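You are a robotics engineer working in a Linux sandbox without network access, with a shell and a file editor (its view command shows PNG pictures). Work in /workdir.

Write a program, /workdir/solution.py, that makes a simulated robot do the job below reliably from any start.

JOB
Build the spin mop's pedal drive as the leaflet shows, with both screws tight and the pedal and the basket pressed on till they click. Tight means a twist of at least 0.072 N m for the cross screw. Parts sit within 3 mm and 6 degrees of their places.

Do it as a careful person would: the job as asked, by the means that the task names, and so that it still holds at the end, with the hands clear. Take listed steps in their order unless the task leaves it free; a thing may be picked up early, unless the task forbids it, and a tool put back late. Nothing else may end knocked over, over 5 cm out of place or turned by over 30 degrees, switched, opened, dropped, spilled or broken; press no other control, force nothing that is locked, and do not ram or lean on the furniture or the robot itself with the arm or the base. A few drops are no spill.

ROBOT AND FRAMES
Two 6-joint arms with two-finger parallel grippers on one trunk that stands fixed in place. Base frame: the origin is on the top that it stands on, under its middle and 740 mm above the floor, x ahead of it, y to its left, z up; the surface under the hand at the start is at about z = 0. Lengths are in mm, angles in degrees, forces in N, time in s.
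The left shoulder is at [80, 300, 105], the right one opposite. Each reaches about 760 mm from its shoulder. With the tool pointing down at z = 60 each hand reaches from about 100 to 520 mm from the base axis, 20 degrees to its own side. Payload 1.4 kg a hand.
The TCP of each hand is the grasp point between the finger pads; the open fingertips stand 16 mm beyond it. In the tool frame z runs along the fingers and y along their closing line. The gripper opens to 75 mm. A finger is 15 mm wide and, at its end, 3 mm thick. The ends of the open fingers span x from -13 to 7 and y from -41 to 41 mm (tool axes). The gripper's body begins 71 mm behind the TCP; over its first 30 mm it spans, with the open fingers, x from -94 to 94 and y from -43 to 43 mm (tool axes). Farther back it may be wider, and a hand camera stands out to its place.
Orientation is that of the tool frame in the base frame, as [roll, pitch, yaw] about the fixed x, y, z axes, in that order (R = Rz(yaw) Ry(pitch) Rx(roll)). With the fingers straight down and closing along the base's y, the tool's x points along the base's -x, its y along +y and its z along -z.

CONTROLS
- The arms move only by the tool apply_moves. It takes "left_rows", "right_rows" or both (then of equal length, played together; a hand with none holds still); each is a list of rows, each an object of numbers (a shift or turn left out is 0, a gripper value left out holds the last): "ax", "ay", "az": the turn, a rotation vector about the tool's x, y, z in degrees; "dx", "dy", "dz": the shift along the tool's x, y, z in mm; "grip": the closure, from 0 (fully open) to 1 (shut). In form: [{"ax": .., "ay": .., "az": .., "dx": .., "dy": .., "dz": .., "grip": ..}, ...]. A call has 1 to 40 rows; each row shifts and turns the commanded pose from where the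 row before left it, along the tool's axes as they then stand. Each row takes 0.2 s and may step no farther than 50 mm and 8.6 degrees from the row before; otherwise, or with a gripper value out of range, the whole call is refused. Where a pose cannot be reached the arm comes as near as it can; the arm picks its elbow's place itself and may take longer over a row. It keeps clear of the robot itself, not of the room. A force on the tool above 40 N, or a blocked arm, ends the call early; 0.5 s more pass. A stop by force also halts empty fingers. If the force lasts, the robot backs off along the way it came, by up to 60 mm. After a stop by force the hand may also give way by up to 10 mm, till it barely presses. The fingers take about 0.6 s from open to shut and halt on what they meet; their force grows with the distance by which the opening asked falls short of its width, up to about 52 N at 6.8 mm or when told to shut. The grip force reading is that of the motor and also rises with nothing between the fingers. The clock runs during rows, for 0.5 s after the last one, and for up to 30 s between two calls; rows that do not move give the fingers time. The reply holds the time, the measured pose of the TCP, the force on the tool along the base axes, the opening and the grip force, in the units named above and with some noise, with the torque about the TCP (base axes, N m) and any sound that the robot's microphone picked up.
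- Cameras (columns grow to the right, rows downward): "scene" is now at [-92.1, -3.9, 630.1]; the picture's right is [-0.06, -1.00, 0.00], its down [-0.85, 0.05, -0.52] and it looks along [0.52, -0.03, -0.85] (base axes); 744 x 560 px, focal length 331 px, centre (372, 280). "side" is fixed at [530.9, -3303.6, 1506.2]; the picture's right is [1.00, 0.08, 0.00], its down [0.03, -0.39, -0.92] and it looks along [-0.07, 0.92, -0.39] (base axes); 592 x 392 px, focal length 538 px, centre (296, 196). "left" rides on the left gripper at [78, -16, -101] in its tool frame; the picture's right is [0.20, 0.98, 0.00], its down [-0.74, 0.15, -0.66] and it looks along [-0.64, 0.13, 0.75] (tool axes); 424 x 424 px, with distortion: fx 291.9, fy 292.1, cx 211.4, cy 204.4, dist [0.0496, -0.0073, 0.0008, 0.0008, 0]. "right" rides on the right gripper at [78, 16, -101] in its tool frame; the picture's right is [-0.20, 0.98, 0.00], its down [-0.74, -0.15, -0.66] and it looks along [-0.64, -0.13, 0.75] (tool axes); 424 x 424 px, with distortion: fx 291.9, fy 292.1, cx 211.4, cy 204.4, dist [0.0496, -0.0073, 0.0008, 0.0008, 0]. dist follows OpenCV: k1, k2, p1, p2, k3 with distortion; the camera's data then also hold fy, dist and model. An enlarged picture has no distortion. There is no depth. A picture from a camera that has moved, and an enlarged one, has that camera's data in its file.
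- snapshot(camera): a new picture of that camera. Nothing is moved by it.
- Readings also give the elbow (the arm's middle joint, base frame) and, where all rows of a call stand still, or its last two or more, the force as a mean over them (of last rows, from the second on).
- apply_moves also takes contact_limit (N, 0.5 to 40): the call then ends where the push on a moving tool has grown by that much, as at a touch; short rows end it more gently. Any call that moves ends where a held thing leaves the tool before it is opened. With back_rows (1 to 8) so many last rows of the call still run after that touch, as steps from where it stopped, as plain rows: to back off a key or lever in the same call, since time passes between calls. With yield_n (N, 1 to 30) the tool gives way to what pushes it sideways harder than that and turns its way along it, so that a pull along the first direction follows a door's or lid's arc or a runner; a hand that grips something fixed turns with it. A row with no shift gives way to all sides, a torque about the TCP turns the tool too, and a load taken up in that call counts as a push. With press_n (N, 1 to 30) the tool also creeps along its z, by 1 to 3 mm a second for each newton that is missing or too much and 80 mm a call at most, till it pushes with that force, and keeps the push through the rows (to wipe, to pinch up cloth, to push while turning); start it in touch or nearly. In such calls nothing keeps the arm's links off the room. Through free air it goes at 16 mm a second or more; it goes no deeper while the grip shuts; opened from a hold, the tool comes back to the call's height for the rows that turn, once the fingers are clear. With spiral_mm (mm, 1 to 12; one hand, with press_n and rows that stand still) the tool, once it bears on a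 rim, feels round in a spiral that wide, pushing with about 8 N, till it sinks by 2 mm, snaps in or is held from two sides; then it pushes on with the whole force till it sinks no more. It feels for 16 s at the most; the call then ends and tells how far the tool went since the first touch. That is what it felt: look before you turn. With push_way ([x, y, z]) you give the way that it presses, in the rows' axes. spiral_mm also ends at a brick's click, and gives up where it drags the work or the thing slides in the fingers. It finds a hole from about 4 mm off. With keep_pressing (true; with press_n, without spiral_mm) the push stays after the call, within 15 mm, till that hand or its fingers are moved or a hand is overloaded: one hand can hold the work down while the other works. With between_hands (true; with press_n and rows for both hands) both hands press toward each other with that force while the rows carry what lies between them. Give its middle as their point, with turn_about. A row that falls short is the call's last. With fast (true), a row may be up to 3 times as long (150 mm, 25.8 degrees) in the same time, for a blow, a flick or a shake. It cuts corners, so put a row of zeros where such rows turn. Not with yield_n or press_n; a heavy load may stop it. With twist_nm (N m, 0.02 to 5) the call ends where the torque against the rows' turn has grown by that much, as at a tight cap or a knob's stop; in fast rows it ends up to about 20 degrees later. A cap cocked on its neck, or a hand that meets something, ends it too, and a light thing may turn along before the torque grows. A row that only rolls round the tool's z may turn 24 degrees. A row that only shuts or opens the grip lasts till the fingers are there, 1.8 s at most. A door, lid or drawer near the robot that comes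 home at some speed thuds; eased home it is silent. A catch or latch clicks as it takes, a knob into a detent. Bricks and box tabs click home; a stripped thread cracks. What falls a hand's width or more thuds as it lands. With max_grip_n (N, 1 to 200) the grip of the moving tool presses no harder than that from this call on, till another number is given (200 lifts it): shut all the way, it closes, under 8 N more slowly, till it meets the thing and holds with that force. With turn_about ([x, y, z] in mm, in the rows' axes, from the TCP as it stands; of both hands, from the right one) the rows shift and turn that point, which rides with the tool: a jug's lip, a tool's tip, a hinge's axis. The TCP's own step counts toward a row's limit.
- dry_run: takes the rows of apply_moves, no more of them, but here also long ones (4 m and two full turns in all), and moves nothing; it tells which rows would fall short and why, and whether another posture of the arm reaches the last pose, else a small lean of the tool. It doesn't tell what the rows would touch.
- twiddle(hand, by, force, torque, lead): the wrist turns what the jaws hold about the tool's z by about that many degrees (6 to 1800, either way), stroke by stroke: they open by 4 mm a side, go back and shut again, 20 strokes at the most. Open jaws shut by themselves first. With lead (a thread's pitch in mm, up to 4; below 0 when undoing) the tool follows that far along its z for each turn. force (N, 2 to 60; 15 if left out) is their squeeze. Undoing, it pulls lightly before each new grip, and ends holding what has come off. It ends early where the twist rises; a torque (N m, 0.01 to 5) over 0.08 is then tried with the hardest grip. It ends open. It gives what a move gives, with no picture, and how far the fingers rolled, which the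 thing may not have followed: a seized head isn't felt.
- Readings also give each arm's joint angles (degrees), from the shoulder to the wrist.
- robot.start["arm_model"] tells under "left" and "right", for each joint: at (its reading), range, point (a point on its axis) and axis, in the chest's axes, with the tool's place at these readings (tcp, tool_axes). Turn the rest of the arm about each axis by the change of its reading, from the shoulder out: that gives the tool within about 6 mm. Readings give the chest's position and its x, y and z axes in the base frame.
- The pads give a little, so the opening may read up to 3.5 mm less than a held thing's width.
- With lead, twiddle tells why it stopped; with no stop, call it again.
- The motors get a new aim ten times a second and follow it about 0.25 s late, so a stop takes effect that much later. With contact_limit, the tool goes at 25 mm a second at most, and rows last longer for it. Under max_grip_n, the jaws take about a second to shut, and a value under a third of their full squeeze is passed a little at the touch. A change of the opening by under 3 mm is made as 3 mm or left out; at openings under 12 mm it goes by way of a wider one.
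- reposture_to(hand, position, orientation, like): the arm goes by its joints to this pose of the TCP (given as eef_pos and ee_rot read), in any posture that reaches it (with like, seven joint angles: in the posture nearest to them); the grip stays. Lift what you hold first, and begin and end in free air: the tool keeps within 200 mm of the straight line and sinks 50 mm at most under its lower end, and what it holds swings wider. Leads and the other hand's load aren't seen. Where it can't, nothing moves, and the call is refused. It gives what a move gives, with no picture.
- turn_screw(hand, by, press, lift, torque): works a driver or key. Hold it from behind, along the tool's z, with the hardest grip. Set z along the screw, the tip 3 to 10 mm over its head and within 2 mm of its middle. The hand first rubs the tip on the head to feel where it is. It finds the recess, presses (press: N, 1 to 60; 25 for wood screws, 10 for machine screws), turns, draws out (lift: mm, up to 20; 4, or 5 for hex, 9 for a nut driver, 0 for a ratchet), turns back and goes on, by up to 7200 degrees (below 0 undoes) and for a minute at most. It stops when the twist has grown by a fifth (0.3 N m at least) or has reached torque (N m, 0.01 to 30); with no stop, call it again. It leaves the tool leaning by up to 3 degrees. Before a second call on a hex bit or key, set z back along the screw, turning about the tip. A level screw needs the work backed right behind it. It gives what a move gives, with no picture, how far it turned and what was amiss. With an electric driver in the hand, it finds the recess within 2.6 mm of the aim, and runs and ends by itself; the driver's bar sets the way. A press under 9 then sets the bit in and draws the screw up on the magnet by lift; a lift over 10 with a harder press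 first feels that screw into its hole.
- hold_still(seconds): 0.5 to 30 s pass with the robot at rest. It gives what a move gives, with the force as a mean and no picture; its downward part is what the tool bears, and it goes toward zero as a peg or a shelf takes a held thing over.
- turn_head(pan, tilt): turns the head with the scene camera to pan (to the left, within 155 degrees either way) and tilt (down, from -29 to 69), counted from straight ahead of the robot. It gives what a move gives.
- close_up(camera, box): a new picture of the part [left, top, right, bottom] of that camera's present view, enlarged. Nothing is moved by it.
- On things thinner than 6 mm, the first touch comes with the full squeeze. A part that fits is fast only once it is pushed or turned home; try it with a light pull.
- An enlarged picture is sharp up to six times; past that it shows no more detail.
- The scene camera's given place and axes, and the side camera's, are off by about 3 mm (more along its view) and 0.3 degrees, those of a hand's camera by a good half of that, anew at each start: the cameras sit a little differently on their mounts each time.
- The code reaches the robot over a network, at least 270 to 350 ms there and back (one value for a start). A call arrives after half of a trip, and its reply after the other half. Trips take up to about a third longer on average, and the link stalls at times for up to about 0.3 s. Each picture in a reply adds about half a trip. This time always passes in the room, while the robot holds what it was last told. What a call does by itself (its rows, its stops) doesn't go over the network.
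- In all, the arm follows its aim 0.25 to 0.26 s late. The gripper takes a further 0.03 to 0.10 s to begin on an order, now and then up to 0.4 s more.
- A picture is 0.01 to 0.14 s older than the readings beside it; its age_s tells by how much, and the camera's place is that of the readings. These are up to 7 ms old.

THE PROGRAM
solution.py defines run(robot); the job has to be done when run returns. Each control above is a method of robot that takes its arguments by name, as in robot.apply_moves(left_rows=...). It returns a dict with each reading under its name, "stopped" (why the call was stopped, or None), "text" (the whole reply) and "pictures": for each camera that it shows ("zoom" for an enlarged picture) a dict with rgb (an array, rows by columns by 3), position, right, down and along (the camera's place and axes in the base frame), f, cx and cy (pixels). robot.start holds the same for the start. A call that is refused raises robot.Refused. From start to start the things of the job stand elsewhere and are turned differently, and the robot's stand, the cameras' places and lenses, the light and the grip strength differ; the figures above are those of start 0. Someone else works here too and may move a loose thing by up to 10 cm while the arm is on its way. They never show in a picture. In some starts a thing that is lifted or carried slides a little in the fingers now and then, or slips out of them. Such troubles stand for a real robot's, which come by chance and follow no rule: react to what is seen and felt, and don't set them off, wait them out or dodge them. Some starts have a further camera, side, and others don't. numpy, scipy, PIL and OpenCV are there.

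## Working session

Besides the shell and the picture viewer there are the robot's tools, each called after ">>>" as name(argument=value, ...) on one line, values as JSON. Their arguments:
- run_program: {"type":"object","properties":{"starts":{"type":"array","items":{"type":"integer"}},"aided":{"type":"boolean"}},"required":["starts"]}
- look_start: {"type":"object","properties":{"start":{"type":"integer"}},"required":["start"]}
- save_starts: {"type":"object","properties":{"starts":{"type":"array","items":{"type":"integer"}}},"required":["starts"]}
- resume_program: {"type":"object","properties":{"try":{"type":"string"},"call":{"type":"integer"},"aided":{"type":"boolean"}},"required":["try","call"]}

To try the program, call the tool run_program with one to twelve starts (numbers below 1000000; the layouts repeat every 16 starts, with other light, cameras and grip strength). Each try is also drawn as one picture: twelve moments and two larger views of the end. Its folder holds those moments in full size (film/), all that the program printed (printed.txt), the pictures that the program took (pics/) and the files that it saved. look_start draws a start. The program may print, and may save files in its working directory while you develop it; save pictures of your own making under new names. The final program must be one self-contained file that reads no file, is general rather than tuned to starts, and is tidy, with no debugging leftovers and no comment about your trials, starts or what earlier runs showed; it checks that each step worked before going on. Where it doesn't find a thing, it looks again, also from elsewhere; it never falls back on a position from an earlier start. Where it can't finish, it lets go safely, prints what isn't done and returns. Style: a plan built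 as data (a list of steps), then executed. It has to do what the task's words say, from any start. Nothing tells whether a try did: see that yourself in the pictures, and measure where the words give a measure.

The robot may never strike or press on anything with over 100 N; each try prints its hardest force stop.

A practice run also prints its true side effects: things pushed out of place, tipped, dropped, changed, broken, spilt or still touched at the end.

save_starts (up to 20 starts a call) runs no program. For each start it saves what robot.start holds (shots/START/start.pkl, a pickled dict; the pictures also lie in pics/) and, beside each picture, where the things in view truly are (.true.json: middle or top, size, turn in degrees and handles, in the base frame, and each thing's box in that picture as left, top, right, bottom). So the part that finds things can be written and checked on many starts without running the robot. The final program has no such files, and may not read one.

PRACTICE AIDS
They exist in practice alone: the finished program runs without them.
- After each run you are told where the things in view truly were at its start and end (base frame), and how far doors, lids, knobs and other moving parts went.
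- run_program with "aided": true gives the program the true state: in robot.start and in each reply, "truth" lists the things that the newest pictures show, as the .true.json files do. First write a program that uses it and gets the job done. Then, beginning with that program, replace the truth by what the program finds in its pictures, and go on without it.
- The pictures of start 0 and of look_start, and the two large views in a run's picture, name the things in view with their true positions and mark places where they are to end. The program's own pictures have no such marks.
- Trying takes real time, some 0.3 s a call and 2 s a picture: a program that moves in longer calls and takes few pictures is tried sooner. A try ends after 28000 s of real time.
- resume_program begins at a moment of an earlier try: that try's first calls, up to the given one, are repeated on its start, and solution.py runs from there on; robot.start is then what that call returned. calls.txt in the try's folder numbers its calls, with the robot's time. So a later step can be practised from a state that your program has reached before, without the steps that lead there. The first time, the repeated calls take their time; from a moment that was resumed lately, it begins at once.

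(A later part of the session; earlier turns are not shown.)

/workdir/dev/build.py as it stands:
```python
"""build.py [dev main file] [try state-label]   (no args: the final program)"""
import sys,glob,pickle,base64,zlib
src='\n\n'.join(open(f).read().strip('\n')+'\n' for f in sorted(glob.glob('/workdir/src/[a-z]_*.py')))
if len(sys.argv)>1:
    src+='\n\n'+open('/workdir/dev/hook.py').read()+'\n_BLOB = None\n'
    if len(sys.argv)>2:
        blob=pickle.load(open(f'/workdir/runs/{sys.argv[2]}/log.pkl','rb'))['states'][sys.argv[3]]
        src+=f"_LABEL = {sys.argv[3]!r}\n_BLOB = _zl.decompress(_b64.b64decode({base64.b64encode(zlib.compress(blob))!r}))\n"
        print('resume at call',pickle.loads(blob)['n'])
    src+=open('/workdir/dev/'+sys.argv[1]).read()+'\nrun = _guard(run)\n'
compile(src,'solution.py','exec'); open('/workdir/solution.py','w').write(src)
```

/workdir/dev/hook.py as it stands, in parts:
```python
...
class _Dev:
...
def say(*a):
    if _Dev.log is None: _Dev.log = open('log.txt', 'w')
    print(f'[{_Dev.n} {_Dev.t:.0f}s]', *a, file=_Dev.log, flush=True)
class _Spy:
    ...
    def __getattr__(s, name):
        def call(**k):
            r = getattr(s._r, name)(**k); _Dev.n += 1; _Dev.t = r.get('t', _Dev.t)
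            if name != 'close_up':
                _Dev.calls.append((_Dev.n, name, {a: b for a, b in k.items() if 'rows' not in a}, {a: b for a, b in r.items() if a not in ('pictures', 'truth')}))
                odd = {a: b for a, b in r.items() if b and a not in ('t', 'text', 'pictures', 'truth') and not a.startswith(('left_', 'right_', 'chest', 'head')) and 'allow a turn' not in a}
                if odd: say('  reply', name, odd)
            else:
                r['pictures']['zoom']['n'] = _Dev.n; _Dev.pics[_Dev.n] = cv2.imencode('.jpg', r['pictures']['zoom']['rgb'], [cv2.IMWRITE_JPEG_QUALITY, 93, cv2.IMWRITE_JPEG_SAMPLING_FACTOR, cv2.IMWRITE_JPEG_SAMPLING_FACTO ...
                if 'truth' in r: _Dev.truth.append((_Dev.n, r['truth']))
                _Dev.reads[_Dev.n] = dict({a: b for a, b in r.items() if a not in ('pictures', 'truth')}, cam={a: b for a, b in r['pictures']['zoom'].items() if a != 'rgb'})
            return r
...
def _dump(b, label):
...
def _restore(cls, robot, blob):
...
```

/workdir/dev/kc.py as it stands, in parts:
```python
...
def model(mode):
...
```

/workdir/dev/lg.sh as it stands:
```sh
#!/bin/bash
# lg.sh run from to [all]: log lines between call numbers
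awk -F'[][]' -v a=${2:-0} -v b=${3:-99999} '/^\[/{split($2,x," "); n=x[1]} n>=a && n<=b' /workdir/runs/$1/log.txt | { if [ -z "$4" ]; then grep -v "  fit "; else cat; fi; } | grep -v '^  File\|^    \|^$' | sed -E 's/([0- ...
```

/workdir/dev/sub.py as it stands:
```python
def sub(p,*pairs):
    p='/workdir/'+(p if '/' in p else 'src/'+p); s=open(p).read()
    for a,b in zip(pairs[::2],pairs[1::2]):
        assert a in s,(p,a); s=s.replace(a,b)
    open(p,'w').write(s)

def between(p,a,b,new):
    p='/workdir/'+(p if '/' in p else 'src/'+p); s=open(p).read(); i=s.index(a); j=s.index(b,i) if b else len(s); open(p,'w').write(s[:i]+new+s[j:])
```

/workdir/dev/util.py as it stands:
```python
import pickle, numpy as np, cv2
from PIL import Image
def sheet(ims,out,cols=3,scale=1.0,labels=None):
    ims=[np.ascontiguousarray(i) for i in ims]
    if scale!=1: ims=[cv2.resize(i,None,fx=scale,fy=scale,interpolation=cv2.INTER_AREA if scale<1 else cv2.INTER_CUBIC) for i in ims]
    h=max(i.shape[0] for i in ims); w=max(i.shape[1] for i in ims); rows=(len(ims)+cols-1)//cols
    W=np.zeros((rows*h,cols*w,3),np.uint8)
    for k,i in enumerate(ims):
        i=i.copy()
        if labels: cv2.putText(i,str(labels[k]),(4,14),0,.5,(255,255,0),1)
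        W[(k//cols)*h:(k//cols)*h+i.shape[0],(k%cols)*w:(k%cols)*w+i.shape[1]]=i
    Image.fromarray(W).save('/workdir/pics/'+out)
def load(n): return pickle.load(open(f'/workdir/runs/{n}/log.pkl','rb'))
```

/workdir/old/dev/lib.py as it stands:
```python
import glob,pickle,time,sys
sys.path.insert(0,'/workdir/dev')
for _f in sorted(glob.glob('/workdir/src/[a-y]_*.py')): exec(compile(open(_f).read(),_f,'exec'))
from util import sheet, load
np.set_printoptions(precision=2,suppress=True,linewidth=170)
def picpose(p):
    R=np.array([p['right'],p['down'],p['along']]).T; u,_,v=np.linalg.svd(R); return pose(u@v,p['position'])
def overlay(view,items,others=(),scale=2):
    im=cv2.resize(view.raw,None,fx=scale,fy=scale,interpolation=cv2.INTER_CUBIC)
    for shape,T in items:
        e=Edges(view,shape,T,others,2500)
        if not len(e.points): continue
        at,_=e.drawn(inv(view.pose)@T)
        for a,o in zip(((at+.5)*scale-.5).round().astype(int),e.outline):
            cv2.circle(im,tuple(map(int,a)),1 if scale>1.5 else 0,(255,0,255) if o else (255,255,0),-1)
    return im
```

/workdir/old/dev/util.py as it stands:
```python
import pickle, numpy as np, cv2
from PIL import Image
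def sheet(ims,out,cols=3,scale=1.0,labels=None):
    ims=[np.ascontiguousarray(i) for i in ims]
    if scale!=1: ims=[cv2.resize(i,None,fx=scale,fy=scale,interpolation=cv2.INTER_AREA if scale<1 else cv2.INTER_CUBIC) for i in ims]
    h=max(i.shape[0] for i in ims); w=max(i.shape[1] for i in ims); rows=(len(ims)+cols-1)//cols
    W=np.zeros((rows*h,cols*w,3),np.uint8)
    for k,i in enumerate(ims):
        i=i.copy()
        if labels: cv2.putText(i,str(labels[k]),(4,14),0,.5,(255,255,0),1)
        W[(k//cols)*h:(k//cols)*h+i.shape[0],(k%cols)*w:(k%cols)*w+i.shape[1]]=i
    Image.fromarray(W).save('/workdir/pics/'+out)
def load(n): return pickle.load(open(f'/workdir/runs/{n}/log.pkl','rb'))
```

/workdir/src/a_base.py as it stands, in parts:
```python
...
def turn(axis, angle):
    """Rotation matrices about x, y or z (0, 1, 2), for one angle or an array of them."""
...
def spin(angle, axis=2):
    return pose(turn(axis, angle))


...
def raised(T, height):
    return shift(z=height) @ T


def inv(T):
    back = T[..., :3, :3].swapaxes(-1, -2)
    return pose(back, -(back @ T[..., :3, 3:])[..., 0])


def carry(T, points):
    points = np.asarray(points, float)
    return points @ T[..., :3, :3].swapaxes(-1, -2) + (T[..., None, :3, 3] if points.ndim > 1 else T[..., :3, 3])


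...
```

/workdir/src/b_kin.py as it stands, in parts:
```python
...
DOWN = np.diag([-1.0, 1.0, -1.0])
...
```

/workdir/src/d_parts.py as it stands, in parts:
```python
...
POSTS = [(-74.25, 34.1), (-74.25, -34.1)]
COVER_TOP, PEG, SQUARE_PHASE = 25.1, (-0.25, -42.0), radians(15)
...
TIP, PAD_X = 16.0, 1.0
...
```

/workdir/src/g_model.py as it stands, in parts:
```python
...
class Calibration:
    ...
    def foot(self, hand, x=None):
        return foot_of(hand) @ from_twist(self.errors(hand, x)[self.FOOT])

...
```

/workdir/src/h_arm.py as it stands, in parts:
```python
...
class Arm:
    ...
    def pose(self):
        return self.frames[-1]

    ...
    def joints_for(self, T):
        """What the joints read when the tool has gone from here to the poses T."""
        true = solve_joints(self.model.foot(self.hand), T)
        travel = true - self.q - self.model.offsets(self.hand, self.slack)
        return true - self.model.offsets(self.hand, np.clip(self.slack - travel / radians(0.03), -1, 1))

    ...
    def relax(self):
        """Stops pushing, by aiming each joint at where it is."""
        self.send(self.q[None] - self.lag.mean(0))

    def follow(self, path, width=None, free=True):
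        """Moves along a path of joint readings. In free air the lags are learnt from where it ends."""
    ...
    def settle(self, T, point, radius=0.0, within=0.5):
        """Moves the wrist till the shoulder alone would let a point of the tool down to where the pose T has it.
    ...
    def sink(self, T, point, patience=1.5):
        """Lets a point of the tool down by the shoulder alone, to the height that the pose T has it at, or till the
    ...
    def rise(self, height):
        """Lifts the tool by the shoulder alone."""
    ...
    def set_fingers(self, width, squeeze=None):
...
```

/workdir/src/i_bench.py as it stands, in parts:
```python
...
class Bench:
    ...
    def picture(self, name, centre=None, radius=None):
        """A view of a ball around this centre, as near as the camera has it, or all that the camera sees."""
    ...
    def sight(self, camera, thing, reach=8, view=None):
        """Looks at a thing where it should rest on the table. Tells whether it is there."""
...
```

>>> resume_program(try="027_start16", call=393, aided=true)

```text
start 16: the program ran to its end; ended at 796 s after 24 calls; force stops 1, the hardest at 40 N; side effects: wj md cover is still touched; picture: runs/028_start16/film.png
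truly, at the start (base frame, mm): gear housing middle [406.0, -62.0, 18.0], turned -104.0 degrees; toothed bar middle [83.0, 128.0, 10.0], turned 140.0 degrees; return spring middle [401.0, 127.0, 12.0], turned 106.0 degrees; yellow gear middle [336.0, -227.0, 15.0], turned -73.0 degrees; red spindle middle [394.0, -335.0, 32.0], turned -108.0 degrees; white gear middle [275.0, 192.0, 15.0], turned 54.0 degrees; gear cover middle [410.0, 322.0, 19.0], turned 103.0 degrees; spin basket middle [543.0, -256.0, 31.0], turned 88.0 degrees; pedal middle [361.0, -454.0, 8.0], turned -17.0 degrees; screw block middle [249.0, -336.0, 6.0], turned -90.0 degrees; spring rest middle [401.0, 126.0, 5.0], turned -74.0 degrees; leaflet middle [615.0, 150.0, 133.0], turned -90.0 degrees; cross screwdriver middle [200.0, -60.0, 15.0], turned -121.0 degrees
truly, at the end (base frame, mm): gear housing middle [321.0, -88.0, 18.0], turned 57.0 degrees; toothed bar middle [306.0, -138.0, 15.0], turned 57.0 degrees; red spindle middle [328.0, -21.0, 37.0], turned -55.0 degrees; gear cover middle [298.0, -72.0, 32.0], turned 57.0 degrees; cross screw middle [181.0, -196.0, 3.0], turned -71.0 degrees; cross screw middle [228.0, -115.0, 39.0], turned -135.0 degrees; spin basket middle [543.0, -256.0, 31.0], turned 88.0 degrees; pedal middle [361.0, -454.0, 8.0], turned -17.0 degrees; cross screwdriver middle [200.0, -60.0, 15.0], turned -121.0 degrees; screw block middle [249.0, -336.0, 6.0], turned -90.0 degrees; spring rest middle [401.0, 127.0, 5.0], turned -74.0 degrees; leaflet middle [615.0, 150.0, 133.0], turned -90.0 degrees
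```

```bash
cd /workdir && cut -c1-1500 runs/028_start16/log.txt | sed -E 's/left_[a-z_ ]+: [^|]*\|//g' | cut -c1-900; cd dev; python v.py 028_start16 r407 r409 r411 r413 r415 r417
```

```text
[394 0s]    truth [('gear cove', [317.0, -64.0, 32.0], 69.0, 0), ('cross scr', [258.0, -120.0, 39.0], -28.0, 0)]
[394 0s] [{'name': 'gear housing', 'centre': [344.0, -75.0, 18.0], 'size': [172.0, 152.0, 36.0], 'yaw': 68.0, 'tilt': 0, 'foot_top_z': [0.0, 36.0]}, {'name': 'toothed bar', 'centre': [340.0, -127.0, 15.0], 'size': [17.0, 114.0, 19.0], 'yaw': 69.0, 'tilt': 0, 'foot_top_z': [5.0, 24.0]}, {'name': 'return spring', 'centre': [271.0, -103.0, 11.0], 'size': [12.0, 12.0, 29.0], 'yaw': 68.0, 'tilt': 90, 'foot_top_z': [3.0, 18.0]}, {'name': 'yellow gear', 'centre': [321.0, -48.0, 20.0], 'size': [60.0, 59.0, 29.0], 'yaw': -17.0, 'tilt': 0, 'foot_top_z': [5.0, 34.0]}, {'name': 'red spindle', 'centre': [337.0, -8.0, 37.0], 'size': [34.0, 34.0, 64.0], 'yaw': -46.0, 'tilt': 0, 'foot_top_z': [5.0, 69.0]}, {'name': 'white gear', 'centre': [304.0, -92.0, 20.0], 'size': [74.0, 74.0, 29.0], 'yaw': 35.0, 'tilt': 0, 'foot_top_z': [5.0, 34.0]}, {'name': 'gear cover', 'centre': [317.0, -64.0, 32.0], 'size': [1
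[395 601s]   reply apply_moves {'stops so far': '1, the hardest at 40 N'}
[396 601s]   fit right cover 1.00/0.98 sh0.93 d [-0.4  0.  -0.2] r [-0.1 -0.   0. ]
[396 601s] left [inf inf inf inf inf inf inf 5.  2.7 inf inf inf inf inf inf inf inf inf inf inf inf inf 2.7 inf]
[396 601s] right [1.1 1.1 1.2 1.3 1.4 1.6 4.4 inf inf inf inf inf inf inf 2.9 1.6 1.4 1.3 1.2 1.1 1.1 1.  1.  1.1]
[397 605s]   reply apply_moves {'stops so far': '1, the hardest at 40 N'}
[398 605s]   fit right cover 1.00/0.97 sh0.69 d [-0.  -0.2 -0.3] r [-0.4  0.4 -0.2]
[399 607s]   reply apply_moves {'stops so far': '1, the hardest at 40 N'}
[400 607s]   fit right cover 0.99/0.95 sh0.68 d [0.3 0.5 0.1] r [ 0.   0.1 -0. ]
[401 610s]   reply apply_moves {'stops so far': '1, the hardest at 40 N'}
[402 612s]   reply apply_moves {'stops so far': '1, the hardest at 40 N'}
[403 615s]   reply apply_moves {'stops so far': '1, the hardest at 40 N'}
[403 615s] settled after 3
[404 616s]   reply apply_moves {'stops so far': '1, the hardest at 40 N'}
[405 617s]   reply apply_moves {'stops so far': '1, the hardest at 40 N'}
[406 618s]   reply apply_moves {'stops so far': '1, the hardest at 40 N'}
[406 618s] -0.38227118016438766 miss [-0.99  0.81  0.38] [ 39.96  14.05  13.2  -22.55  -0.24   1.73]
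[407 618s]    truth [('gear cove', [317.0, -64.0, 32.0], 69.0, 0), ('cross scr', [258.0, -120.0, 39.0], -28.0, 0)]
[407 618s] === STATE at head
[408 716s]   reply twiddle {'stopped': 'the twist at the wrist rose to the torque asked for', 'stops so far': '1, the hardest at 40 N', 'fingers rolled': 101.0, 'strokes': 5}
[408 716s] t: 716.2 |          right_eef_pos: [254.7, -132.7, 53.9] | right_ee_rot: [-176.3, 2.5, 97.0] | right_contact_force: [1.4, -0.6, 0.5] | right_mean force: [1.25, -0.17, 0.76] | right_wrist_torque: [0.05, 0.04, 0.28] | right_width: 74.5 | right_grip_force: 0.0 | right_joint angles: [32.2, -1.6, 0.0, 122.3, 63.7, 90.7, 115.3] | right_elbow: [71.0, -292.9, 369.0] | chest position: [-0.0, 0.0, 105.0] | chest axes: [[1.0, 0.0, 0.0], [0.0, 1.0, 0.0], [0.0, 0.0, 1.0]] | head pan, tilt: [-7.6, 65.4] | stops so far: 1, the hardest at 40 N | fingers rolled: 101.0 | strokes: 5 | stopped: the twist at the wrist rose to the torque asked for
[409 716s]    truth [('gear cove', [316.0, -65.0, 32.0], 66.0, 0), ('cross scr', [254.0, -119.0, 39.0], -126.0, 0)]
[409 716s] miss [4.45 1.47 7.14] [  32.21   -1.65   32.36  -26.29   -0.68 -115.31]
[410 787s]   reply twiddle {'stopped': 'the grip shut on nothing', 'stops so far': '1, the hardest at 40 N', 'strokes': 1}
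[410 787s] t: 786.8 |          right_eef_pos: [249.2, -135.3, 52.6] | right_ee_rot: [-175.8, 2.2, 97.0] | right_contact_force: [0.8, 0.0, 1.6] | right_mean force: [0.37, -0.24, 1.51] | right_wrist_torque: [0.03, 0.05, 0.09] | right_width: 0.0 | right_grip_force: 20.2 | right_joint angles: [32.0, -2.6, 0.0, 123.6, 63.7, 90.2, 115.2] | right_elbow: [67.0, -295.9, 369.0] | chest position: [-0.0, 0.0, 105.0] | chest axes: [[1.0, 0.0, 0.0], [0.0, 1.0, 0.0], [0.0, 0.0, 1.0]] | head pan, tilt: [-7.6, 65.4] | stops so far: 1, the hardest at 40 N | fingers rolled: 0.0 | strokes: 1 | stopped: the grip shut on nothing
[411 787s]    truth [('gear cove', [298.0, -72.0, 32.0], 57.0, 0), ('cross scr', [228.0, -115.0, 39.0], -135.0, 0)]
[411 787s] miss [10.47  2.73  8.63] [  32.04   -2.57   33.62  -26.31   -0.21 -115.13]
[412 790s]   reply twiddle {'stopped': 'the jaws are shut, and hold nothing', 'stops so far': '1, the hardest at 40 N'}
[412 790s] t: 789.6 |          right_eef_pos: [249.2, -135.3, 52.6] | right_ee_rot: [-175.8, 2.2, 97.0] | right_contact_force: [-0.5, 0.0, 1.6] | right_mean force: [0.52, -0.47, 1.53] | right_wrist_torque: [0.01, 0.09, 0.04] | right_width: 0.0 | right_grip_force: 20.4 | right_joint angles: [32.0, -2.6, 0.0, 123.6, 63.7, 90.2, 115.2] | right_elbow: [67.0, -295.9, 369.0] | chest position: [-0.0, 0.0, 105.0] | chest axes: [[1.0, 0.0, 0.0], [0.0, 1.0, 0.0], [0.0, 0.0, 1.0]] | head pan, tilt: [-7.6, 65.4] | stops so far: 1, the hardest at 40 N | fingers rolled: 0.0 | strokes: 0 | stopped: the jaws are shut, and hold nothing
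[413 790s]    truth [('gear cove', [298.0, -72.0, 32.0], 57.0, 0), ('cross scr', [228.0, -115.0, 39.0], -135.0, 0)]
[413 790s] miss [10.47  2.73  8.63] [  32.04   -2.57   33.62  -26.31   -0.21 -115.13]
[414 792s]   reply twiddle {'stopped': 'the jaws are shut, and hold nothing', 'stops so far': '1, the hardest at 40 N'}
[414 792s] t: 792.5 |          right_eef_pos: [249.2, -135.3, 52.6] | right_ee_rot: [-175.8, 2.2, 97.0] | right_contact_force: [-0.4, -0.4, 2.2] | right_mean force: [0.5, -0.32, 1.52] | right_wrist_torque: [0.02, 0.08, 0.03] | right_width: 0.0 | right_grip_force: 20.3 | right_joint angles: [32.0, -2.6, 0.0, 123.6, 63.7, 90.2, 115.2] | right_elbow: [67.0, -295.9, 369.0] | chest position: [-0.0, 0.0, 105.0] | chest axes: [[1.0, 0.0, 0.0], [0.0, 1.0, 0.0], [0.0, 0.0, 1.0]] | head pan, tilt: [-7.6, 65.4] | stops so far: 1, the hardest at 40 N | fingers rolled: 0.0 | strokes: 0 | stopped: the jaws are shut, and hold nothing
[415 792s]    truth [('gear cove', [298.0, -72.0, 32.0], 57.0, 0), ('cross scr', [228.0, -115.0, 39.0], -135.0, 0)]
[415 792s] miss [10.47  2.73  8.63] [  32.04   -2.57   33.62  -26.31   -0.21 -115.13]
[416 795s]   reply twiddle {'stopped': 'the jaws are shut, and hold nothing', 'stops so far': '1, the hardest at 40 N'}
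[416 795s] t: 795.3 |          right_eef_pos: [249.2, -135.3, 52.6] | right_ee_rot: [-175.8, 2.2, 97.0] | right_contact_force: [1.1, -0.8, 0.8] | right_mean force: [0.78, -0.45, 1.66] | right_wrist_torque: [0.01, 0.08, 0.04] | right_width: 0.0 | right_grip_force: 20.9 | right_joint angles: [32.0, -2.6, 0.0, 123.6, 63.7, 90.2, 115.2] | right_elbow: [67.0, -295.9, 369.0] | chest position: [-0.0, 0.0, 105.0] | chest axes: [[1.0, 0.0, 0.0], [0.0, 1.0, 0.0], [0.0, 0.0, 1.0]] | head pan, tilt: [-7.6, 65.4] | stops so far: 1, the hardest at 40 N | fingers rolled: 0.0 | strokes: 0 | stopped: the jaws are shut, and hold nothing
[417 795s]    truth [('gear cove', [298.0, -72.0, 32.0], 57.0, 0), ('cross scr', [228.0, -115.0, 39.0], -135.0, 0)]
[417 795s] miss [10.47  2.73  8.63] [  32.04   -2.57   33.62  -26.31   -0.21 -115.13]
[417 795s] === STATE turned
[417 795s] cpu 1.56391377
```

View /workdir/pics/a.png

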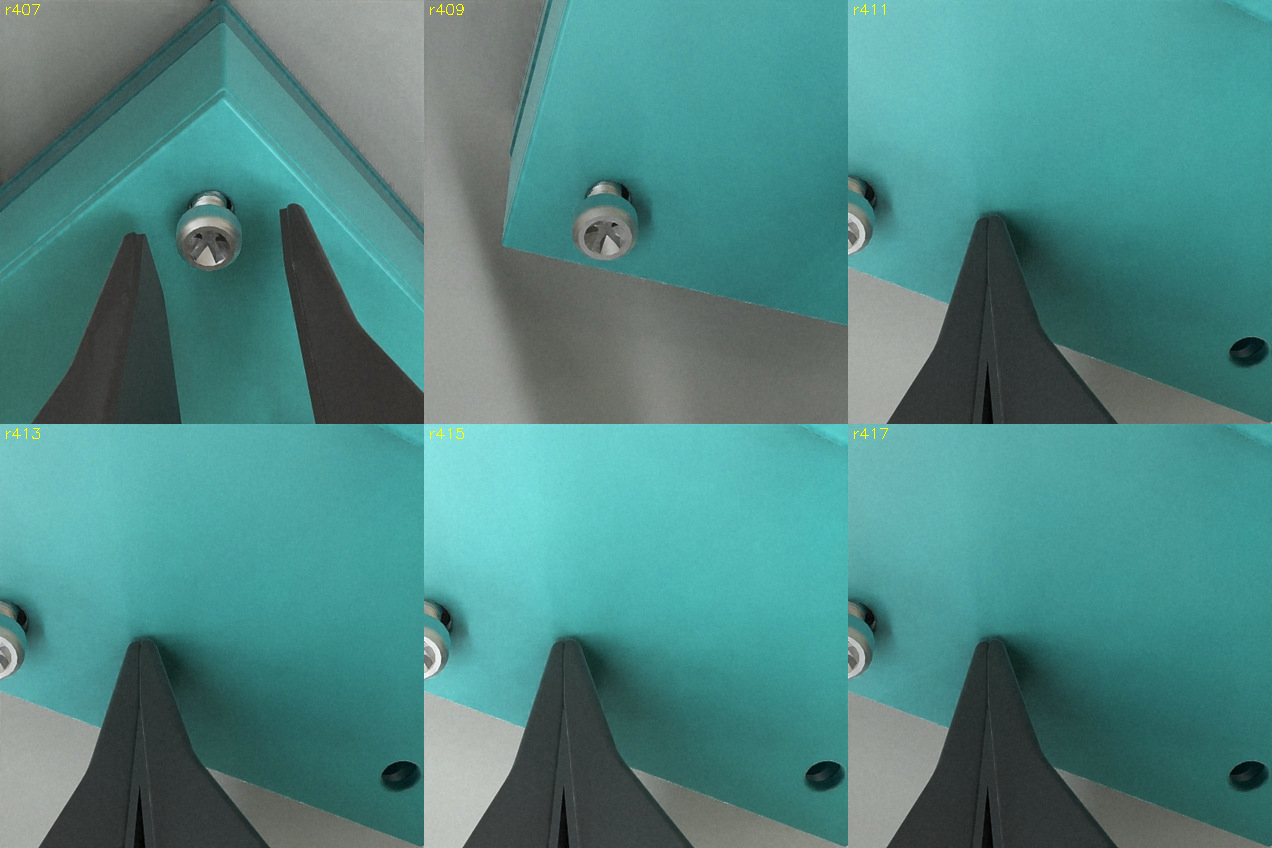

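```bash
cd /workdir && python - <<'EOF'
import sys; sys.path.insert(0,'dev')
from sub import *
sub('dev/hook.py',"a not in ('t', 'text', 'pictures', 'truth')","a not in ('t', 'text', 'pictures', 'truth', 'stops so far')")
EOF
cat > dev/m9.py <<'EOF'
def tru(b,cam):
    t=b.things['screw 1']; b.picture(cam,t.middle,25)
    say('   truth',[(t['name'][:9],t['centre'],t['yaw'],t['tilt'],t['foot_top_z']) for t in _Dev.truth[-1][1] if t['name'] in('cross screw','gear cover')])
def run(robot):
    b=_restore(Builder,robot,_BLOB); t=b.things['screw 1']; c=b.things['cover']; h=b.things['housing']
    arm=b.arms['right']; tip=np.array([PAD_X,0,TIP]); arm.rise(8)
    for k in range(9):
        at=carry(c.pose,[*POSTS[0],COVER_TOP])
        out=at-b.model.foot(arm.hand)[:3,3]
        tools=pose(turn(2,np.arctan2(out[1],out[0])+radians(np.arange(95,-96,-5)))@DOWN,at)@pose(at=-tip)
        arm.follow(arm.joints_for(raised(tools[::-1][(19 if k==0 else 0):],14)))
        b.sight(arm.hand,c,8)
        at=carry(c.pose,[*POSTS[0],COVER_TOP]); T=pose(tools[0][:3,:3],at)@pose(at=-tip)
        arm.settle(T,tip,within=1.0); s=arm.sink(raised(T,-5),tip,1.0)-5; arm.relax()
        arm.set_fingers(0,15)
        say('stroke',k,'height',s,'miss',carry(inv(T)@arm.pose,tip)-tip,'width',arm.width,degrees(arm.q).round(),arm.force)
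        P=arm.pose
        for a in (0,60,120):
            path=pose(at=at)@spin(-radians(np.arange(a+5,a+61,5)))@pose(at=-at)@P
            arm.follow(arm.joints_for(path),free=False)
            say('   tip',carry(arm.pose,tip)-at,'F',arm.force,'M',arm.reply['right_wrist_torque'],'lag',degrees(arm.q-arm.aim),arm.width)
        tru(b,arm.hand)
        arm.relax(); arm.set_fingers(20); arm.rise(10)
        _dump(b,f's{k}')
EOF
python dev/build.py m9.py 028_start16 'at head'
```

```text
resume at call 407
```

>>> resume_program(try="028_start16", call=407, aided=true)

```text
start 16: the program ran to its end; ended at 937 s after 167 calls; force stops 0; side effects: none; picture: runs/029_start16/film.png
truly, at the start (base frame, mm): gear housing middle [406.0, -62.0, 18.0], turned -104.0 degrees; toothed bar middle [83.0, 128.0, 10.0], turned 140.0 degrees; return spring middle [401.0, 127.0, 12.0], turned 106.0 degrees; yellow gear middle [336.0, -227.0, 15.0], turned -73.0 degrees; red spindle middle [394.0, -335.0, 32.0], turned -108.0 degrees; white gear middle [275.0, 192.0, 15.0], turned 54.0 degrees; gear cover middle [410.0, 322.0, 19.0], turned 103.0 degrees; spin basket middle [543.0, -256.0, 31.0], turned 88.0 degrees; pedal middle [361.0, -454.0, 8.0], turned -17.0 degrees; screw block middle [249.0, -336.0, 6.0], turned -90.0 degrees; spring rest middle [401.0, 126.0, 5.0], turned -74.0 degrees; leaflet middle [615.0, 150.0, 133.0], turned -90.0 degrees; cross screwdriver middle [200.0, -60.0, 15.0], turned -121.0 degrees
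truly, at the end (base frame, mm): gear housing middle [333.0, -87.0, 18.0], turned 69.0 degrees; toothed bar middle [330.0, -138.0, 15.0], turned 69.0 degrees; red spindle middle [325.0, -20.0, 37.0], turned -46.0 degrees; gear cover middle [305.0, -77.0, 32.0], turned 69.0 degrees; cross screw middle [181.0, -196.0, 3.0], turned -71.0 degrees; cross screw middle [248.0, -133.0, 35.0], turned 164.0 degrees; spin basket middle [543.0, -256.0, 31.0], turned 88.0 degrees; pedal middle [361.0, -454.0, 8.0], turned -17.0 degrees; cross screwdriver middle [200.0, -60.0, 15.0], turned -121.0 degrees; screw block middle [249.0, -336.0, 6.0], turned -90.0 degrees; spring rest middle [401.0, 127.0, 5.0], turned -74.0 degrees; leaflet middle [615.0, 150.0, 133.0], turned -90.0 degrees
```

```bash
cd /workdir && dev/lg.sh 029_start16 0 9999 | grep -v "STATE\|settled"
```

```text
[420 639s] stroke 0 height -1.36 miss [-0.21 0.37 1.07] width 8.0 [ 49. 8. 23. -22. -0. 89.] [-0.5 -1. 0.1]
[421 642s] tip [-0.52 1.88 -1.22] F [-2.1 -1.1 1.6] M [0.03, 0.05, 0.05] lag [ 0.5 -0.59 0.77 -0.09 -0.42 0.29] 8.0
[422 645s] tip [ 1.04 1.48 -1.1 ] F [3.1 3. 0.2] M [-0.19, -0.03, 0.09] lag [ 0.15 0.73 -0.52 0.01 -0.11 0.61] 8.0
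[423 649s] tip [ 0.81 -0.07 -1.14] F [ 4.3 2.6 -0.4] M [-0.07, 0.17, 0.06] lag [ 0.29 0.59 -0.38 0.09 -0.02 0.41] 8.0
[424 649s] truth [('gear cove', [315.0, -65.0, 32.0], 68.0, 0, [13.0, 51.0]), ('cross scr', [257.0, -120.0, 38.0], 153.0, 0, [29.0, 47.0])]
[438 674s] stroke 1 height -1.51 miss [-0.37 -0.29 1.16] width 8.0 [ 49. 7. 23. -23. -0. 89.] [0.7 0.2 0.6]
[439 677s] tip [ 0.25 1.27 -1.16] F [-3.4 -2.2 -0.9] M [0.06, -0.03, 0.06] lag [ 0.34 -0.35 0.49 0.15 -0.31 0.41] 8.0
[440 680s] tip [ 1.11 0.72 -1.08] F [3.8 2.6 1.2] M [-0.07, -0.01, 0.04] lag [ 0.4 0.55 -0.38 -0.17 -0.55 0.34] 8.0
[441 684s] tip [ 1.27 -0.87 -1.16] F [ 3.6 2.2 -0.9] M [0.0, 0.04, 0.06] lag [ 0.15 0.49 -0.29 -0.23 0.01 0.53] 8.0
[442 684s] truth [('gear cove', [315.0, -66.0, 32.0], 69.0, 0, [13.0, 51.0]), ('cross scr', [257.0, -123.0, 38.0], -26.0, 0, [29.0, 47.0])]
[456 709s] stroke 2 height -1.28 miss [-0.15 -0.73 0.69] width 8.4 [ 49. 7. 23. -23. -1. 89.] [0.5 0.1 1.9]
[457 712s] tip [ 0.36 0.85 -0.66] F [-1.4 0.7 0.9] M [0.05, -0.05, 0.02] lag [ 0.37 -0.42 0.58 -0.36 -0.33 0.38] 8.4
[458 715s] tip [ 1.39 1.4 -0.66] F [3.6 2.7 0.9] M [0.02, 0.03, 0.04] lag [ 0.46 0.91 -0.86 0.09 -0.41 0.31] 8.4
[459 718s] tip [ 1.54 -1.62 -0.83] F [ 2.3 1.8 -0.1] M [0.02, 0.05, 0.09] lag [ 0.01 0.22 -0.05 -0.52 -0.05 0.32] 8.4
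[460 718s] truth [('gear cove', [315.0, -67.0, 32.0], 69.0, 0, [13.0, 51.0]), ('cross scr', [257.0, -125.0, 38.0], 156.0, 0, [29.0, 47.0])]
[474 743s] stroke 3 height -1.27 miss [ 0.62 -0.77 0.98] width 8.0 [ 49. 7. 24. -22. -0. 89.] [-1.8 1.1 0.3]
[475 747s] tip [ 1.5 0.99 -0.72] F [-4.7 -2. 0.6] M [-0.01, -0.05, 0.03] lag [ 0.26 -0.19 0.21 0.11 -0.24 0.29] 8.0
[476 750s] tip [ 1.95 -0.4 -1.17] F [2.1 2.7 0.5] M [-0.01, 0.04, 0.05] lag [ 0.22 0.7 -0.58 -0.23 -0.59 0.7 ] 8.0
[477 753s] tip [ 0.5 -1.22 -0.91] F [3.2 1.5 1.8] M [0.03, -0.05, 0.04] lag [ 0.14 0.36 -0.26 -0.2 -0.21 0.43] 8.0
[478 753s] truth [('gear cove', [313.0, -69.0, 32.0], 69.0, 0, [13.0, 51.0]), ('cross scr', [255.0, -126.0, 37.0], -24.0, 0, [28.0, 46.0])]
[492 778s] stroke 4 height -1.60 miss [0.13 0.25 1.22] width 8.4 [ 49. 7. 24. -22. -0. 89.] [-1.5 -1.5 0.6]
[493 781s] tip [ 0.23 1.07 -0.94] F [-1.9 -0.5 -0.9] M [0.05, -0.01, 0.01] lag [ 0.41 -0.35 0.43 0.02 -0.5 0.47] 8.4
[494 784s] tip [ 0.35 1.13 -1.01] F [2.8 2.7 0.8] M [-0.03, 0.01, 0.03] lag [ 0.2 1.07 -0.83 0.25 -0.13 0.68] 8.4
[495 788s] tip [ 0.83 -0.57 -1.3 ] F [3.2 2.2 1.2] M [-0.03, 0.06, 0.06] lag [ 0.08 0.63 -0.31 -0.13 0.09 0.55] 8.4
[496 788s] truth [('gear cove', [310.0, -71.0, 32.0], 69.0, 0, [13.0, 51.0]), ('cross scr', [253.0, -128.0, 37.0], 157.0, 0, [28.0, 46.0])]
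[510 813s] stroke 5 height -1.58 miss [0.22 0.18 1.39] width 8.0 [ 49. 5. 25. -23. -0. 90.] [1. 0.5 0.1]
[511 816s] tip [-0.09 1.41 -1.22] F [-3.4 -0.8 -0.3] M [-0.03, -0.16, 0.06] lag [ 0.33 -0.26 0.33 0.07 -0.2 0.43] 8.0
[512 819s] tip [-0.07 0.7 -1.34] F [3. 3.1 0.4] M [-0.13, 0.01, 0.05] lag [ 0.32 0.83 -0.62 0.14 -0.38 0.5 ] 8.0
[513 823s] tip [ 0.13 0.15 -1.52] F [3.9 0.9 1.3] M [-0.08, 0.1, 0.06] lag [ 0.34 0.73 -0.5 0.07 -0.03 0.5 ] 8.0
[514 823s] truth [('gear cove', [309.0, -72.0, 32.0], 69.0, 0, [13.0, 51.0]), ('cross scr', [251.0, -128.0, 36.0], -23.0, 0, [27.0, 45.0])]
[529 850s] stroke 6 height -1.35 miss [0.58 0.16 1.16] width 8.4 [ 49. 6. 25. -22. -0. 90.] [-1.8 -1.1 -0.7]
[530 853s] tip [-0.26 0.62 -0.92] F [-0.2 0.5 -0.2] M [-0.1, 0.0, 0.03] lag [ 0.45 -0.35 0.45 0.06 -0.46 0.39] 8.4
[531 856s] tip [ 0.48 1.45 -1.02] F [ 2.5 2.1 -0.6] M [-0.05, 0.05, 0.04] lag [ 0.38 0.87 -0.8 0.03 -0.37 0.63] 8.4
[532 860s] tip [ 1.49 0.63 -0.94] F [ 2.7 2. -0.4] M [-0.04, 0.07, 0.06] lag [ 0.23 0.41 -0.32 -0.49 -0.02 0.72] 8.4
[533 860s] truth [('gear cove', [309.0, -72.0, 32.0], 69.0, 0, [13.0, 51.0]), ('cross scr', [250.0, -129.0, 36.0], 160.0, 0, [27.0, 45.0])]
[548 886s] stroke 7 height -1.25 miss [-0.27 -0.78 0.83] width 8.4 [ 49. 5. 26. -23. -0. 89.] [-0.3 -2.2 0.5]
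[549 890s] tip [ 0.62 2.15 -0.99] F [-2.2 -0.9 -0.5] M [0.01, 0.06, 0.03] lag [ 0.55 -0.01 0.16 0.23 -0.34 0.37] 8.4
[550 893s] tip [ 1.65 1.01 -1.13] F [1.6 1.1 0.2] M [0.08, -0.03, 0.06] lag [ 0.27 0.92 -0.67 -0.2 -0.16 0.64] 8.4
[551 896s] tip [ 1.7 -0.67 -1.09] F [ 1.6 1.7 -0.8] M [-0.02, 0.02, 0.05] lag [ 0.3 0.89 -0.66 -0.21 -0.18 0.58] 8.4
[552 896s] truth [('gear cove', [307.0, -74.0, 32.0], 69.0, 0, [13.0, 51.0]), ('cross scr', [249.0, -131.0, 36.0], -17.0, 0, [27.0, 45.0])]
[566 921s] stroke 8 height -1.11 miss [ 0.66 -0.35 0.88] width 8.0 [ 49. 5. 26. -22. -1. 89.] [-1.7 -0.8 -0.7]
[567 924s] tip [ 0.87 1.13 -0.66] F [-1.3 1. 1.4] M [0.04, -0.02, 0.03] lag [ 0.45 -0.22 0.27 0.03 -0.43 0.45] 8.0
[568 928s] tip [ 0.9 0.42 -0.87] F [ 2.6 3.2 -0.7] M [-0.05, -0.01, 0.06] lag [ 0.36 1.31 -1.19 0.39 -0.5 0.76] 8.0
[569 931s] tip [-0.3 0.2 -0.95] F [ 3.2 2.1 -0.8] M [-0.04, 0.05, 0.04] lag [ 0.54 0.49 -0.36 -0.18 -0.33 0.35] 8.0
[570 931s] truth [('gear cove', [305.0, -77.0, 32.0], 69.0, 0, [13.0, 51.0]), ('cross scr', [248.0, -133.0, 35.0], 164.0, 0, [26.0, 44.0])]
[574 937s] cpu 3.93
```

```bash
cd /workdir && python - <<'EOF'
import sys; sys.path.insert(0,'dev')
from sub import *
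sub('dev/m9.py',"; arm.rise(8)\n","\n","[(19 if k==0 else 0):]","","for k in range(9):","for k,force in enumerate([15]*5+[8,8,15,30]):","arm.set_fingers(0,15)","arm.set_fingers(0,force)",
"say('   tip',","k>4 and say('   tip',","arm.width)\n        tru(b,arm.hand)","arm.width,arm.reply['right_grip_force'])\n            if k>4 or a==120: tru(b,arm.hand)")
EOF
python dev/build.py m9.py 029_start16 's8'
```

```text
resume at call 574
```

>>> resume_program(try="029_start16", call=574, aided=true)

```text
start 16: the program ran to its end; ended at 1292 s after 190 calls; force stops 0; side effects: wj md block was pushed out of place; picture: runs/030_start16/film.png
truly, at the start (base frame, mm): gear housing middle [406.0, -62.0, 18.0], turned -104.0 degrees; toothed bar middle [83.0, 128.0, 10.0], turned 140.0 degrees; return spring middle [401.0, 127.0, 12.0], turned 106.0 degrees; yellow gear middle [336.0, -227.0, 15.0], turned -73.0 degrees; red spindle middle [394.0, -335.0, 32.0], turned -108.0 degrees; white gear middle [275.0, 192.0, 15.0], turned 54.0 degrees; gear cover middle [410.0, 322.0, 19.0], turned 103.0 degrees; spin basket middle [543.0, -256.0, 31.0], turned 88.0 degrees; pedal middle [361.0, -454.0, 8.0], turned -17.0 degrees; screw block middle [249.0, -336.0, 6.0], turned -90.0 degrees; spring rest middle [401.0, 126.0, 5.0], turned -74.0 degrees; leaflet middle [615.0, 150.0, 133.0], turned -90.0 degrees; cross screwdriver middle [200.0, -60.0, 15.0], turned -121.0 degrees
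truly, at the end (base frame, mm): gear housing middle [201.0, -209.0, 18.0], turned -91.0 degrees; toothed bar middle [187.0, -159.0, 15.0], turned -91.0 degrees; red spindle middle [231.0, -269.0, 37.0], turned 154.0 degrees; gear cover middle [230.0, -209.0, 32.0], turned -91.0 degrees; cross screw middle [166.0, -139.0, 3.0], turned 69.0 degrees; cross screw middle [265.0, -136.0, 34.0], turned 167.0 degrees; spin basket middle [543.0, -256.0, 31.0], turned 88.0 degrees; pedal middle [361.0, -454.0, 8.0], turned -17.0 degrees; cross screwdriver middle [200.0, -60.0, 15.0], turned -122.0 degrees; screw block middle [223.0, -348.0, 6.0], turned -54.0 degrees; spring rest middle [401.0, 127.0, 5.0], turned -74.0 degrees; leaflet middle [615.0, 150.0, 133.0], turned -90.0 degrees
```

```bash
cd /workdir && dev/lg.sh 030_start16 0 9999 | grep -v "STATE\|settled" | sed -E 's/, 0, \[13.0, 51.0\]//; s/\.0([],])/\1/g'
```

```text
[588 964s] stroke 0 height -0.89 miss [ 0.7 0.1 -0.67] width 8.0 [ 50. 6. 25. -21. -1. 89.] [-2.1 -1.6 -0.1]
[592 974s] truth [('gear cove', [307, -76, 32], 69.0), ('cross scr', [249, -133, 35], -14, 0, [26, 44])]
[609 1005s] stroke 1 height -1.64 miss [ 0.48 -0.55 0.11] width 8.0 [ 49. 6. 25. -21. -1. 90.] [1.1 0.3 0.8]
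[613 1014s] truth [('gear cove', [308, -76, 32], 69.0), ('cross scr', [250, -132, 34], 167, 0, [25, 43])]
[627 1040s] stroke 2 height -1.68 miss [ 0.18 -1.33 0.95] width 8.0 [ 49. 5. 25. -22. -0. 90.] [-0.5 0. 1.9]
[631 1049s] truth [('gear cove', [310, -73, 32], 69.0), ('cross scr', [252, -130, 34], -11, 0, [25, 43])]
[647 1078s] stroke 3 height -1.84 miss [ 0.48 -0.41 0.95] width 7.6 [ 49. 6. 25. -22. -0. 90.] [-1.5 -0.9 0.6]
[651 1088s] truth [('gear cove', [224, -208, 32], -87.0), ('cross scr', [254, -132, 34], 172, 0, [25, 43])]
[665 1112s] stroke 4 height -1.80 miss [ 1.02 -2.15 -0.57] width 0.0 [ 48. 6. 24. -22. -0. 91.] [-0.3 0.2 -1. ]
[669 1122s] truth [('gear cove', [229, -210, 32], -91.0), ('cross scr', [264, -136, 34], 167, 0, [25, 43])]
[687 1154s] stroke 5 height -1.76 miss [ 1.24 -3.53 -0.61] width 0.0 [ 49. 6. 24. -21. -1. 91.] [-1.1 -1.3 -1.4]
[688 1158s] tip [6.41 1.89 2.35] F [0.3 0.5 0.6] M [-0.08, 0.03, 0.02] lag [ 0.49 0.13 -0.58 0.26 -0.48 0.72] 0.0 30.4
[689 1158s] truth [('gear cove', [230, -209, 32], -91.0), ('cross scr', [265, -136, 34], 167, 0, [25, 43])]
[690 1161s] tip [ 0.16 -1.99 2.49] F [3.2 2.4 1.7] M [-0.04, 0.05, 0] lag [ 0.49 1.42 -1.69 0.62 -0.27 1.01] 0.0 29.7
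[691 1161s] truth [('gear cove', [230, -209, 32], -91.0), ('cross scr', [265, -136, 34], 167, 0, [25, 43])]
[692 1165s] tip [-1.59 -1. 2.5 ] F [4.2 3.4 0.8] M [-0.01, 0.01, 0.06] lag [ 0.16 1.04 -1.27 -0.02 0.23 1.2 ] 0.0 29.8
[693 1165s] truth [('gear cove', [230, -209, 32], -91.0), ('cross scr', [265, -136, 34], 167, 0, [25, 43])]
[708 1192s] stroke 6 height -1.77 miss [ 1.07 -1.37 0.99] width 0.0 [ 49. 6. 24. -22. -1. 90.] [-0.6 -0.5 -1.9]
[709 1195s] tip [ 5.1 1.22 -0.22] F [-4. -1.7 -0.4] M [-0.04, -0.03, 0] lag [ 0.31 0.41 -0.63 0.33 -0.6 1.13] 0.0 30.0
[710 1195s] truth [('gear cove', [230, -209, 32], -91.0), ('cross scr', [265, -136, 34], 167, 0, [25, 43])]
[711 1199s] tip [-1.13 -0.41 0.71] F [3.8 3.2 1.2] M [-0.06, 0, 0.02] lag [ 0.51 0.95 -1.11 0.14 -0.28 1.04] 0.0 29.6
[712 1199s] truth [('gear cove', [230, -209, 32], -91.0), ('cross scr', [265, -136, 34], 167, 0, [25, 43])]
[713 1202s] tip [-1.2 1.01 0.9 ] F [2.3 2.6 0.1] M [0.01, 0.03, 0.03] lag [ 0.44 1.06 -1.28 0.02 0.2 1.29] 0.0 29.6
[714 1202s] truth [('gear cove', [230, -209, 32], -91.0), ('cross scr', [265, -136, 34], 167, 0, [25, 43])]
[732 1234s] stroke 7 height -2.01 miss [ 1.67 -0.69 0.95] width 0.0 [ 49. 6. 25. -22. -1. 92.] [-0.6 -1. 0. ]
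[733 1238s] tip [ 4.22 -0.43 0.77] F [-2.9 -2.3 -0.9] M [0.02, 0.01, 0.04] lag [ 0.12 0.19 -0.57 0.51 -0.54 1.44] 0.0 10.3
[734 1238s] truth [('gear cove', [230, -209, 32], -91.0), ('cross scr', [265, -136, 34], 167, 0, [25, 43])]
[735 1241s] tip [-1.2 -2.12 0.18] F [3.1 2.4 0.9] M [-0.05, 0.04, 0.01] lag [ 0.17 0.91 -1.05 0.1 -0.41 1.33] 0.0 9.8
[736 1241s] truth [('gear cove', [230, -209, 32], -91.0), ('cross scr', [265, -136, 34], 167, 0, [25, 43])]
[737 1245s] tip [-1.9 1.4 0.26] F [2.8 0.9 0.2] M [-0.01, 0.08, 0.03] lag [ 0.41 1. -1.18 0.01 0.21 1.1 ] 0.0 10.0
[738 1245s] truth [('gear cove', [230, -209, 32], -91.0), ('cross scr', [265, -136, 34], 167, 0, [25, 43])]
[755 1276s] stroke 8 height -1.26 miss [ 2.3 -0.87 0.75] width 0.0 [ 48. 6. 24. -21. 0. 95.] [0.7 1.1 0.5]
[756 1280s] tip [ 3.71 -0.42 2.46] F [-0.5 0.6 -0.1] M [-0.08, 0.03, 0.02] lag [ 0.24 0.12 -0.82 0.85 -0.5 1.33] 0.0 19.9
[757 1280s] truth [('gear cove', [230, -209, 32], -91.0), ('cross scr', [265, -136, 34], 167, 0, [25, 43])]
[758 1284s] tip [-2.23 -3.8 1.43] F [3.1 1.9 1.1] M [-0.02, 0.05, 0.01] lag [ 0.15 0.93 -1.37 0.74 -0.03 1.46] 0.0 20.1
[759 1284s] truth [('gear cove', [230, -209, 32], -91.0), ('cross scr', [265, -136, 34], 167, 0, [25, 43])]
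[760 1287s] tip [-1.21 0.67 0.37] F [3.9 1.8 0.8] M [0, 0.08, 0.04] lag [ 0.13 1.18 -1.42 0.13 0.16 1.39] 0.0 20.0
[761 1287s] truth [('gear cove', [230, -209, 32], -91.0), ('cross scr', [265, -136, 34], 167, 0, [25, 43])]
[764 1292s] cpu 3.19
```

```bash
cd /workdir/dev && cat > t30.py <<'EOF'
from lib import *
for run in ('029_start16','030_start16'):
    L=load(run)
    for n,name,k,r in L['calls']:
        if k.get('rows')==12 and n<665: print(n,r['right_contact_force'],r['right_wrist_torque'],degrees(k['q']-k['aim']).round(2),r['right_grip_force'])
print(L['calls'][5][3]['text'])
print([t for t in L['truth'][3][1] if 'screw' in t['name']])
EOF
python t30.py | tail -42; ls /workdir/runs/030_start16; cat /workdir/runs/030_start16/printed.txt | head
```

```text
532 [2.7, 2.0, -0.4] [-0.04, 0.07, 0.06] [ 0.23  0.41 -0.32 -0.49 -0.02  0.72] 12.9
549 [-2.2, -0.9, -0.5] [0.01, 0.06, 0.03] [ 0.55 -0.01  0.16  0.23 -0.34  0.37] 9.1
550 [1.6, 1.1, 0.2] [0.08, -0.03, 0.06] [ 0.27  0.92 -0.67 -0.2  -0.16  0.64] 9.1
551 [1.6, 1.7, -0.8] [-0.02, 0.02, 0.05] [ 0.3   0.89 -0.66 -0.21 -0.18  0.58] 9.3
567 [-1.3, 1.0, 1.4] [0.04, -0.02, 0.03] [ 0.45 -0.22  0.27  0.03 -0.43  0.45] 34.0
568 [2.6, 3.2, -0.7] [-0.05, -0.01, 0.06] [ 0.36  1.31 -1.19  0.39 -0.5   0.76] 33.3
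569 [3.2, 2.1, -0.8] [-0.04, 0.05, 0.04] [ 0.54  0.49 -0.36 -0.18 -0.33  0.35] 33.5
589 [-4.0, -2.4, 0.0] [-0.03, -0.01, 0.04] [ 0.55  0.25 -0.15  0.58 -0.57  0.58] 9.3
590 [-1.1, 0.4, -0.5] [-0.04, 0.02, 0.02] [ 0.38  1.21 -1.21  0.25 -0.56  0.98] 10.6
591 [3.1, 1.6, -0.3] [-0.04, 0.07, 0.03] [ 0.25  1.06 -0.94 -0.02  0.03  0.96] 10.8
610 [-1.9, -2.2, 0.2] [-0.02, -0.07, 0.06] [ 0.28  0.08 -0.03  0.5  -0.1   0.84] 10.4
611 [3.0, 2.5, 0.9] [-0.03, 0.07, 0.04] [ 0.32  1.02 -0.95 -0.12 -0.4   0.81] 10.9
612 [3.5, 2.9, -1.0] [0.06, 0.0, 0.03] [ 0.39  1.18 -1.06 -0.13 -0.2   0.64] 10.2
628 [-2.7, -0.7, 0.5] [0.02, 0.0, 0.07] [ 0.32  0.26 -0.33  0.66 -0.06  0.79] 9.2
629 [2.5, 2.9, 0.1] [0.01, 0.05, 0.02] [ 0.44  1.45 -1.51  0.09 -0.19  0.75] 10.0
630 [1.9, 1.7, 0.2] [0.05, 0.02, 0.07] [ 0.42  1.38 -1.32 -0.34  0.02  0.92] 9.8
648 [-1.7, -2.5, 0.5] [-0.04, 0.04, 0.1] [ 0.51  0.06 -0.15 -0.07 -0.41  1.26] 35.4
649 [-1.1, 0.0, -0.5] [-0.11, -0.04, 0.11] [ 0.21  0.88 -0.78 -0.44 -0.64  1.33] 34.8
650 [3.1, 2.7, 1.3] [-0.14, 0.1, 0.11] [ 0.06  1.36 -1.35  0.05 -0.34  1.83] 35.4
t: 956.4
left_eef_pos: [261.4, 302.7, 201.4]
left_ee_rot: [179.5, 35.8, 179.6]
left_contact_force: [0.1, -0.3, 0.1]
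left_wrist_torque: [-0.01, -0.03, 0.01]
left_width: 19.4
left_grip_force: 0.1
left_joint angles: [-0.7, -35.6, 0.0, 115.4, 64.5, 89.9, -0.9]
left_elbow: [-73.8, 297.9, 319.9]
right_eef_pos: [257.4, -142.1, 70.1]
right_ee_rot: [174.1, -1.0, -41.3]
right_contact_force: [-0.2, -0.4, 0.8]
right_wrist_torque: [-0.04, 0.02, -0.06]
right_width: 19.8
right_grip_force: 0.1
right_joint angles: [49.3, 1.9, 0.0, 115.8, 68.2, 90.9, -89.4]
right_elbow: [78.8, -278.0, 369.1]
right joints allow a turn about the tool's z of: [220.0, -20.0]
chest position: [-0.0, 0.0, 105.0]
chest axes: [[1.0, 0.0, 0.0], [0.0, 1.0, 0.0], [0.0, 0.0, 1.0]]
head pan, tilt: [-7.6, 65.4]
stops so far: 1, the hardest at 40 N
[{'name': 'cross screw', 'centre': [250.0, -132.0, 34.0], 'size': [9.0, 9.0, 18.0], 'yaw': 167.0, 'tilt': 0, 'foot_top_z': [25.0, 43.0]}, {'name': 'cross screwdriver', 'centre': [200.0, -60.0, 15.0], 'size': [204.0, 34.0, 31.0], 'yaw': -121.0, 'tilt': 0, 'foot_top_z': [0.0, 31.0], 'handles': [[229.0, -12.0, 15.0]]}, {'name': 'screw block', 'centre': [249.0, -336.0, 6.0], 'size': [72.0, 40.0, 11.0], 'yaw': -90.0, 'tilt': 0, 'foot_top_z': [0.0, 11.0]}]
calls.txt
film
film.png
log.pkl
log.txt
pics
printed.txt
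solution.py
```

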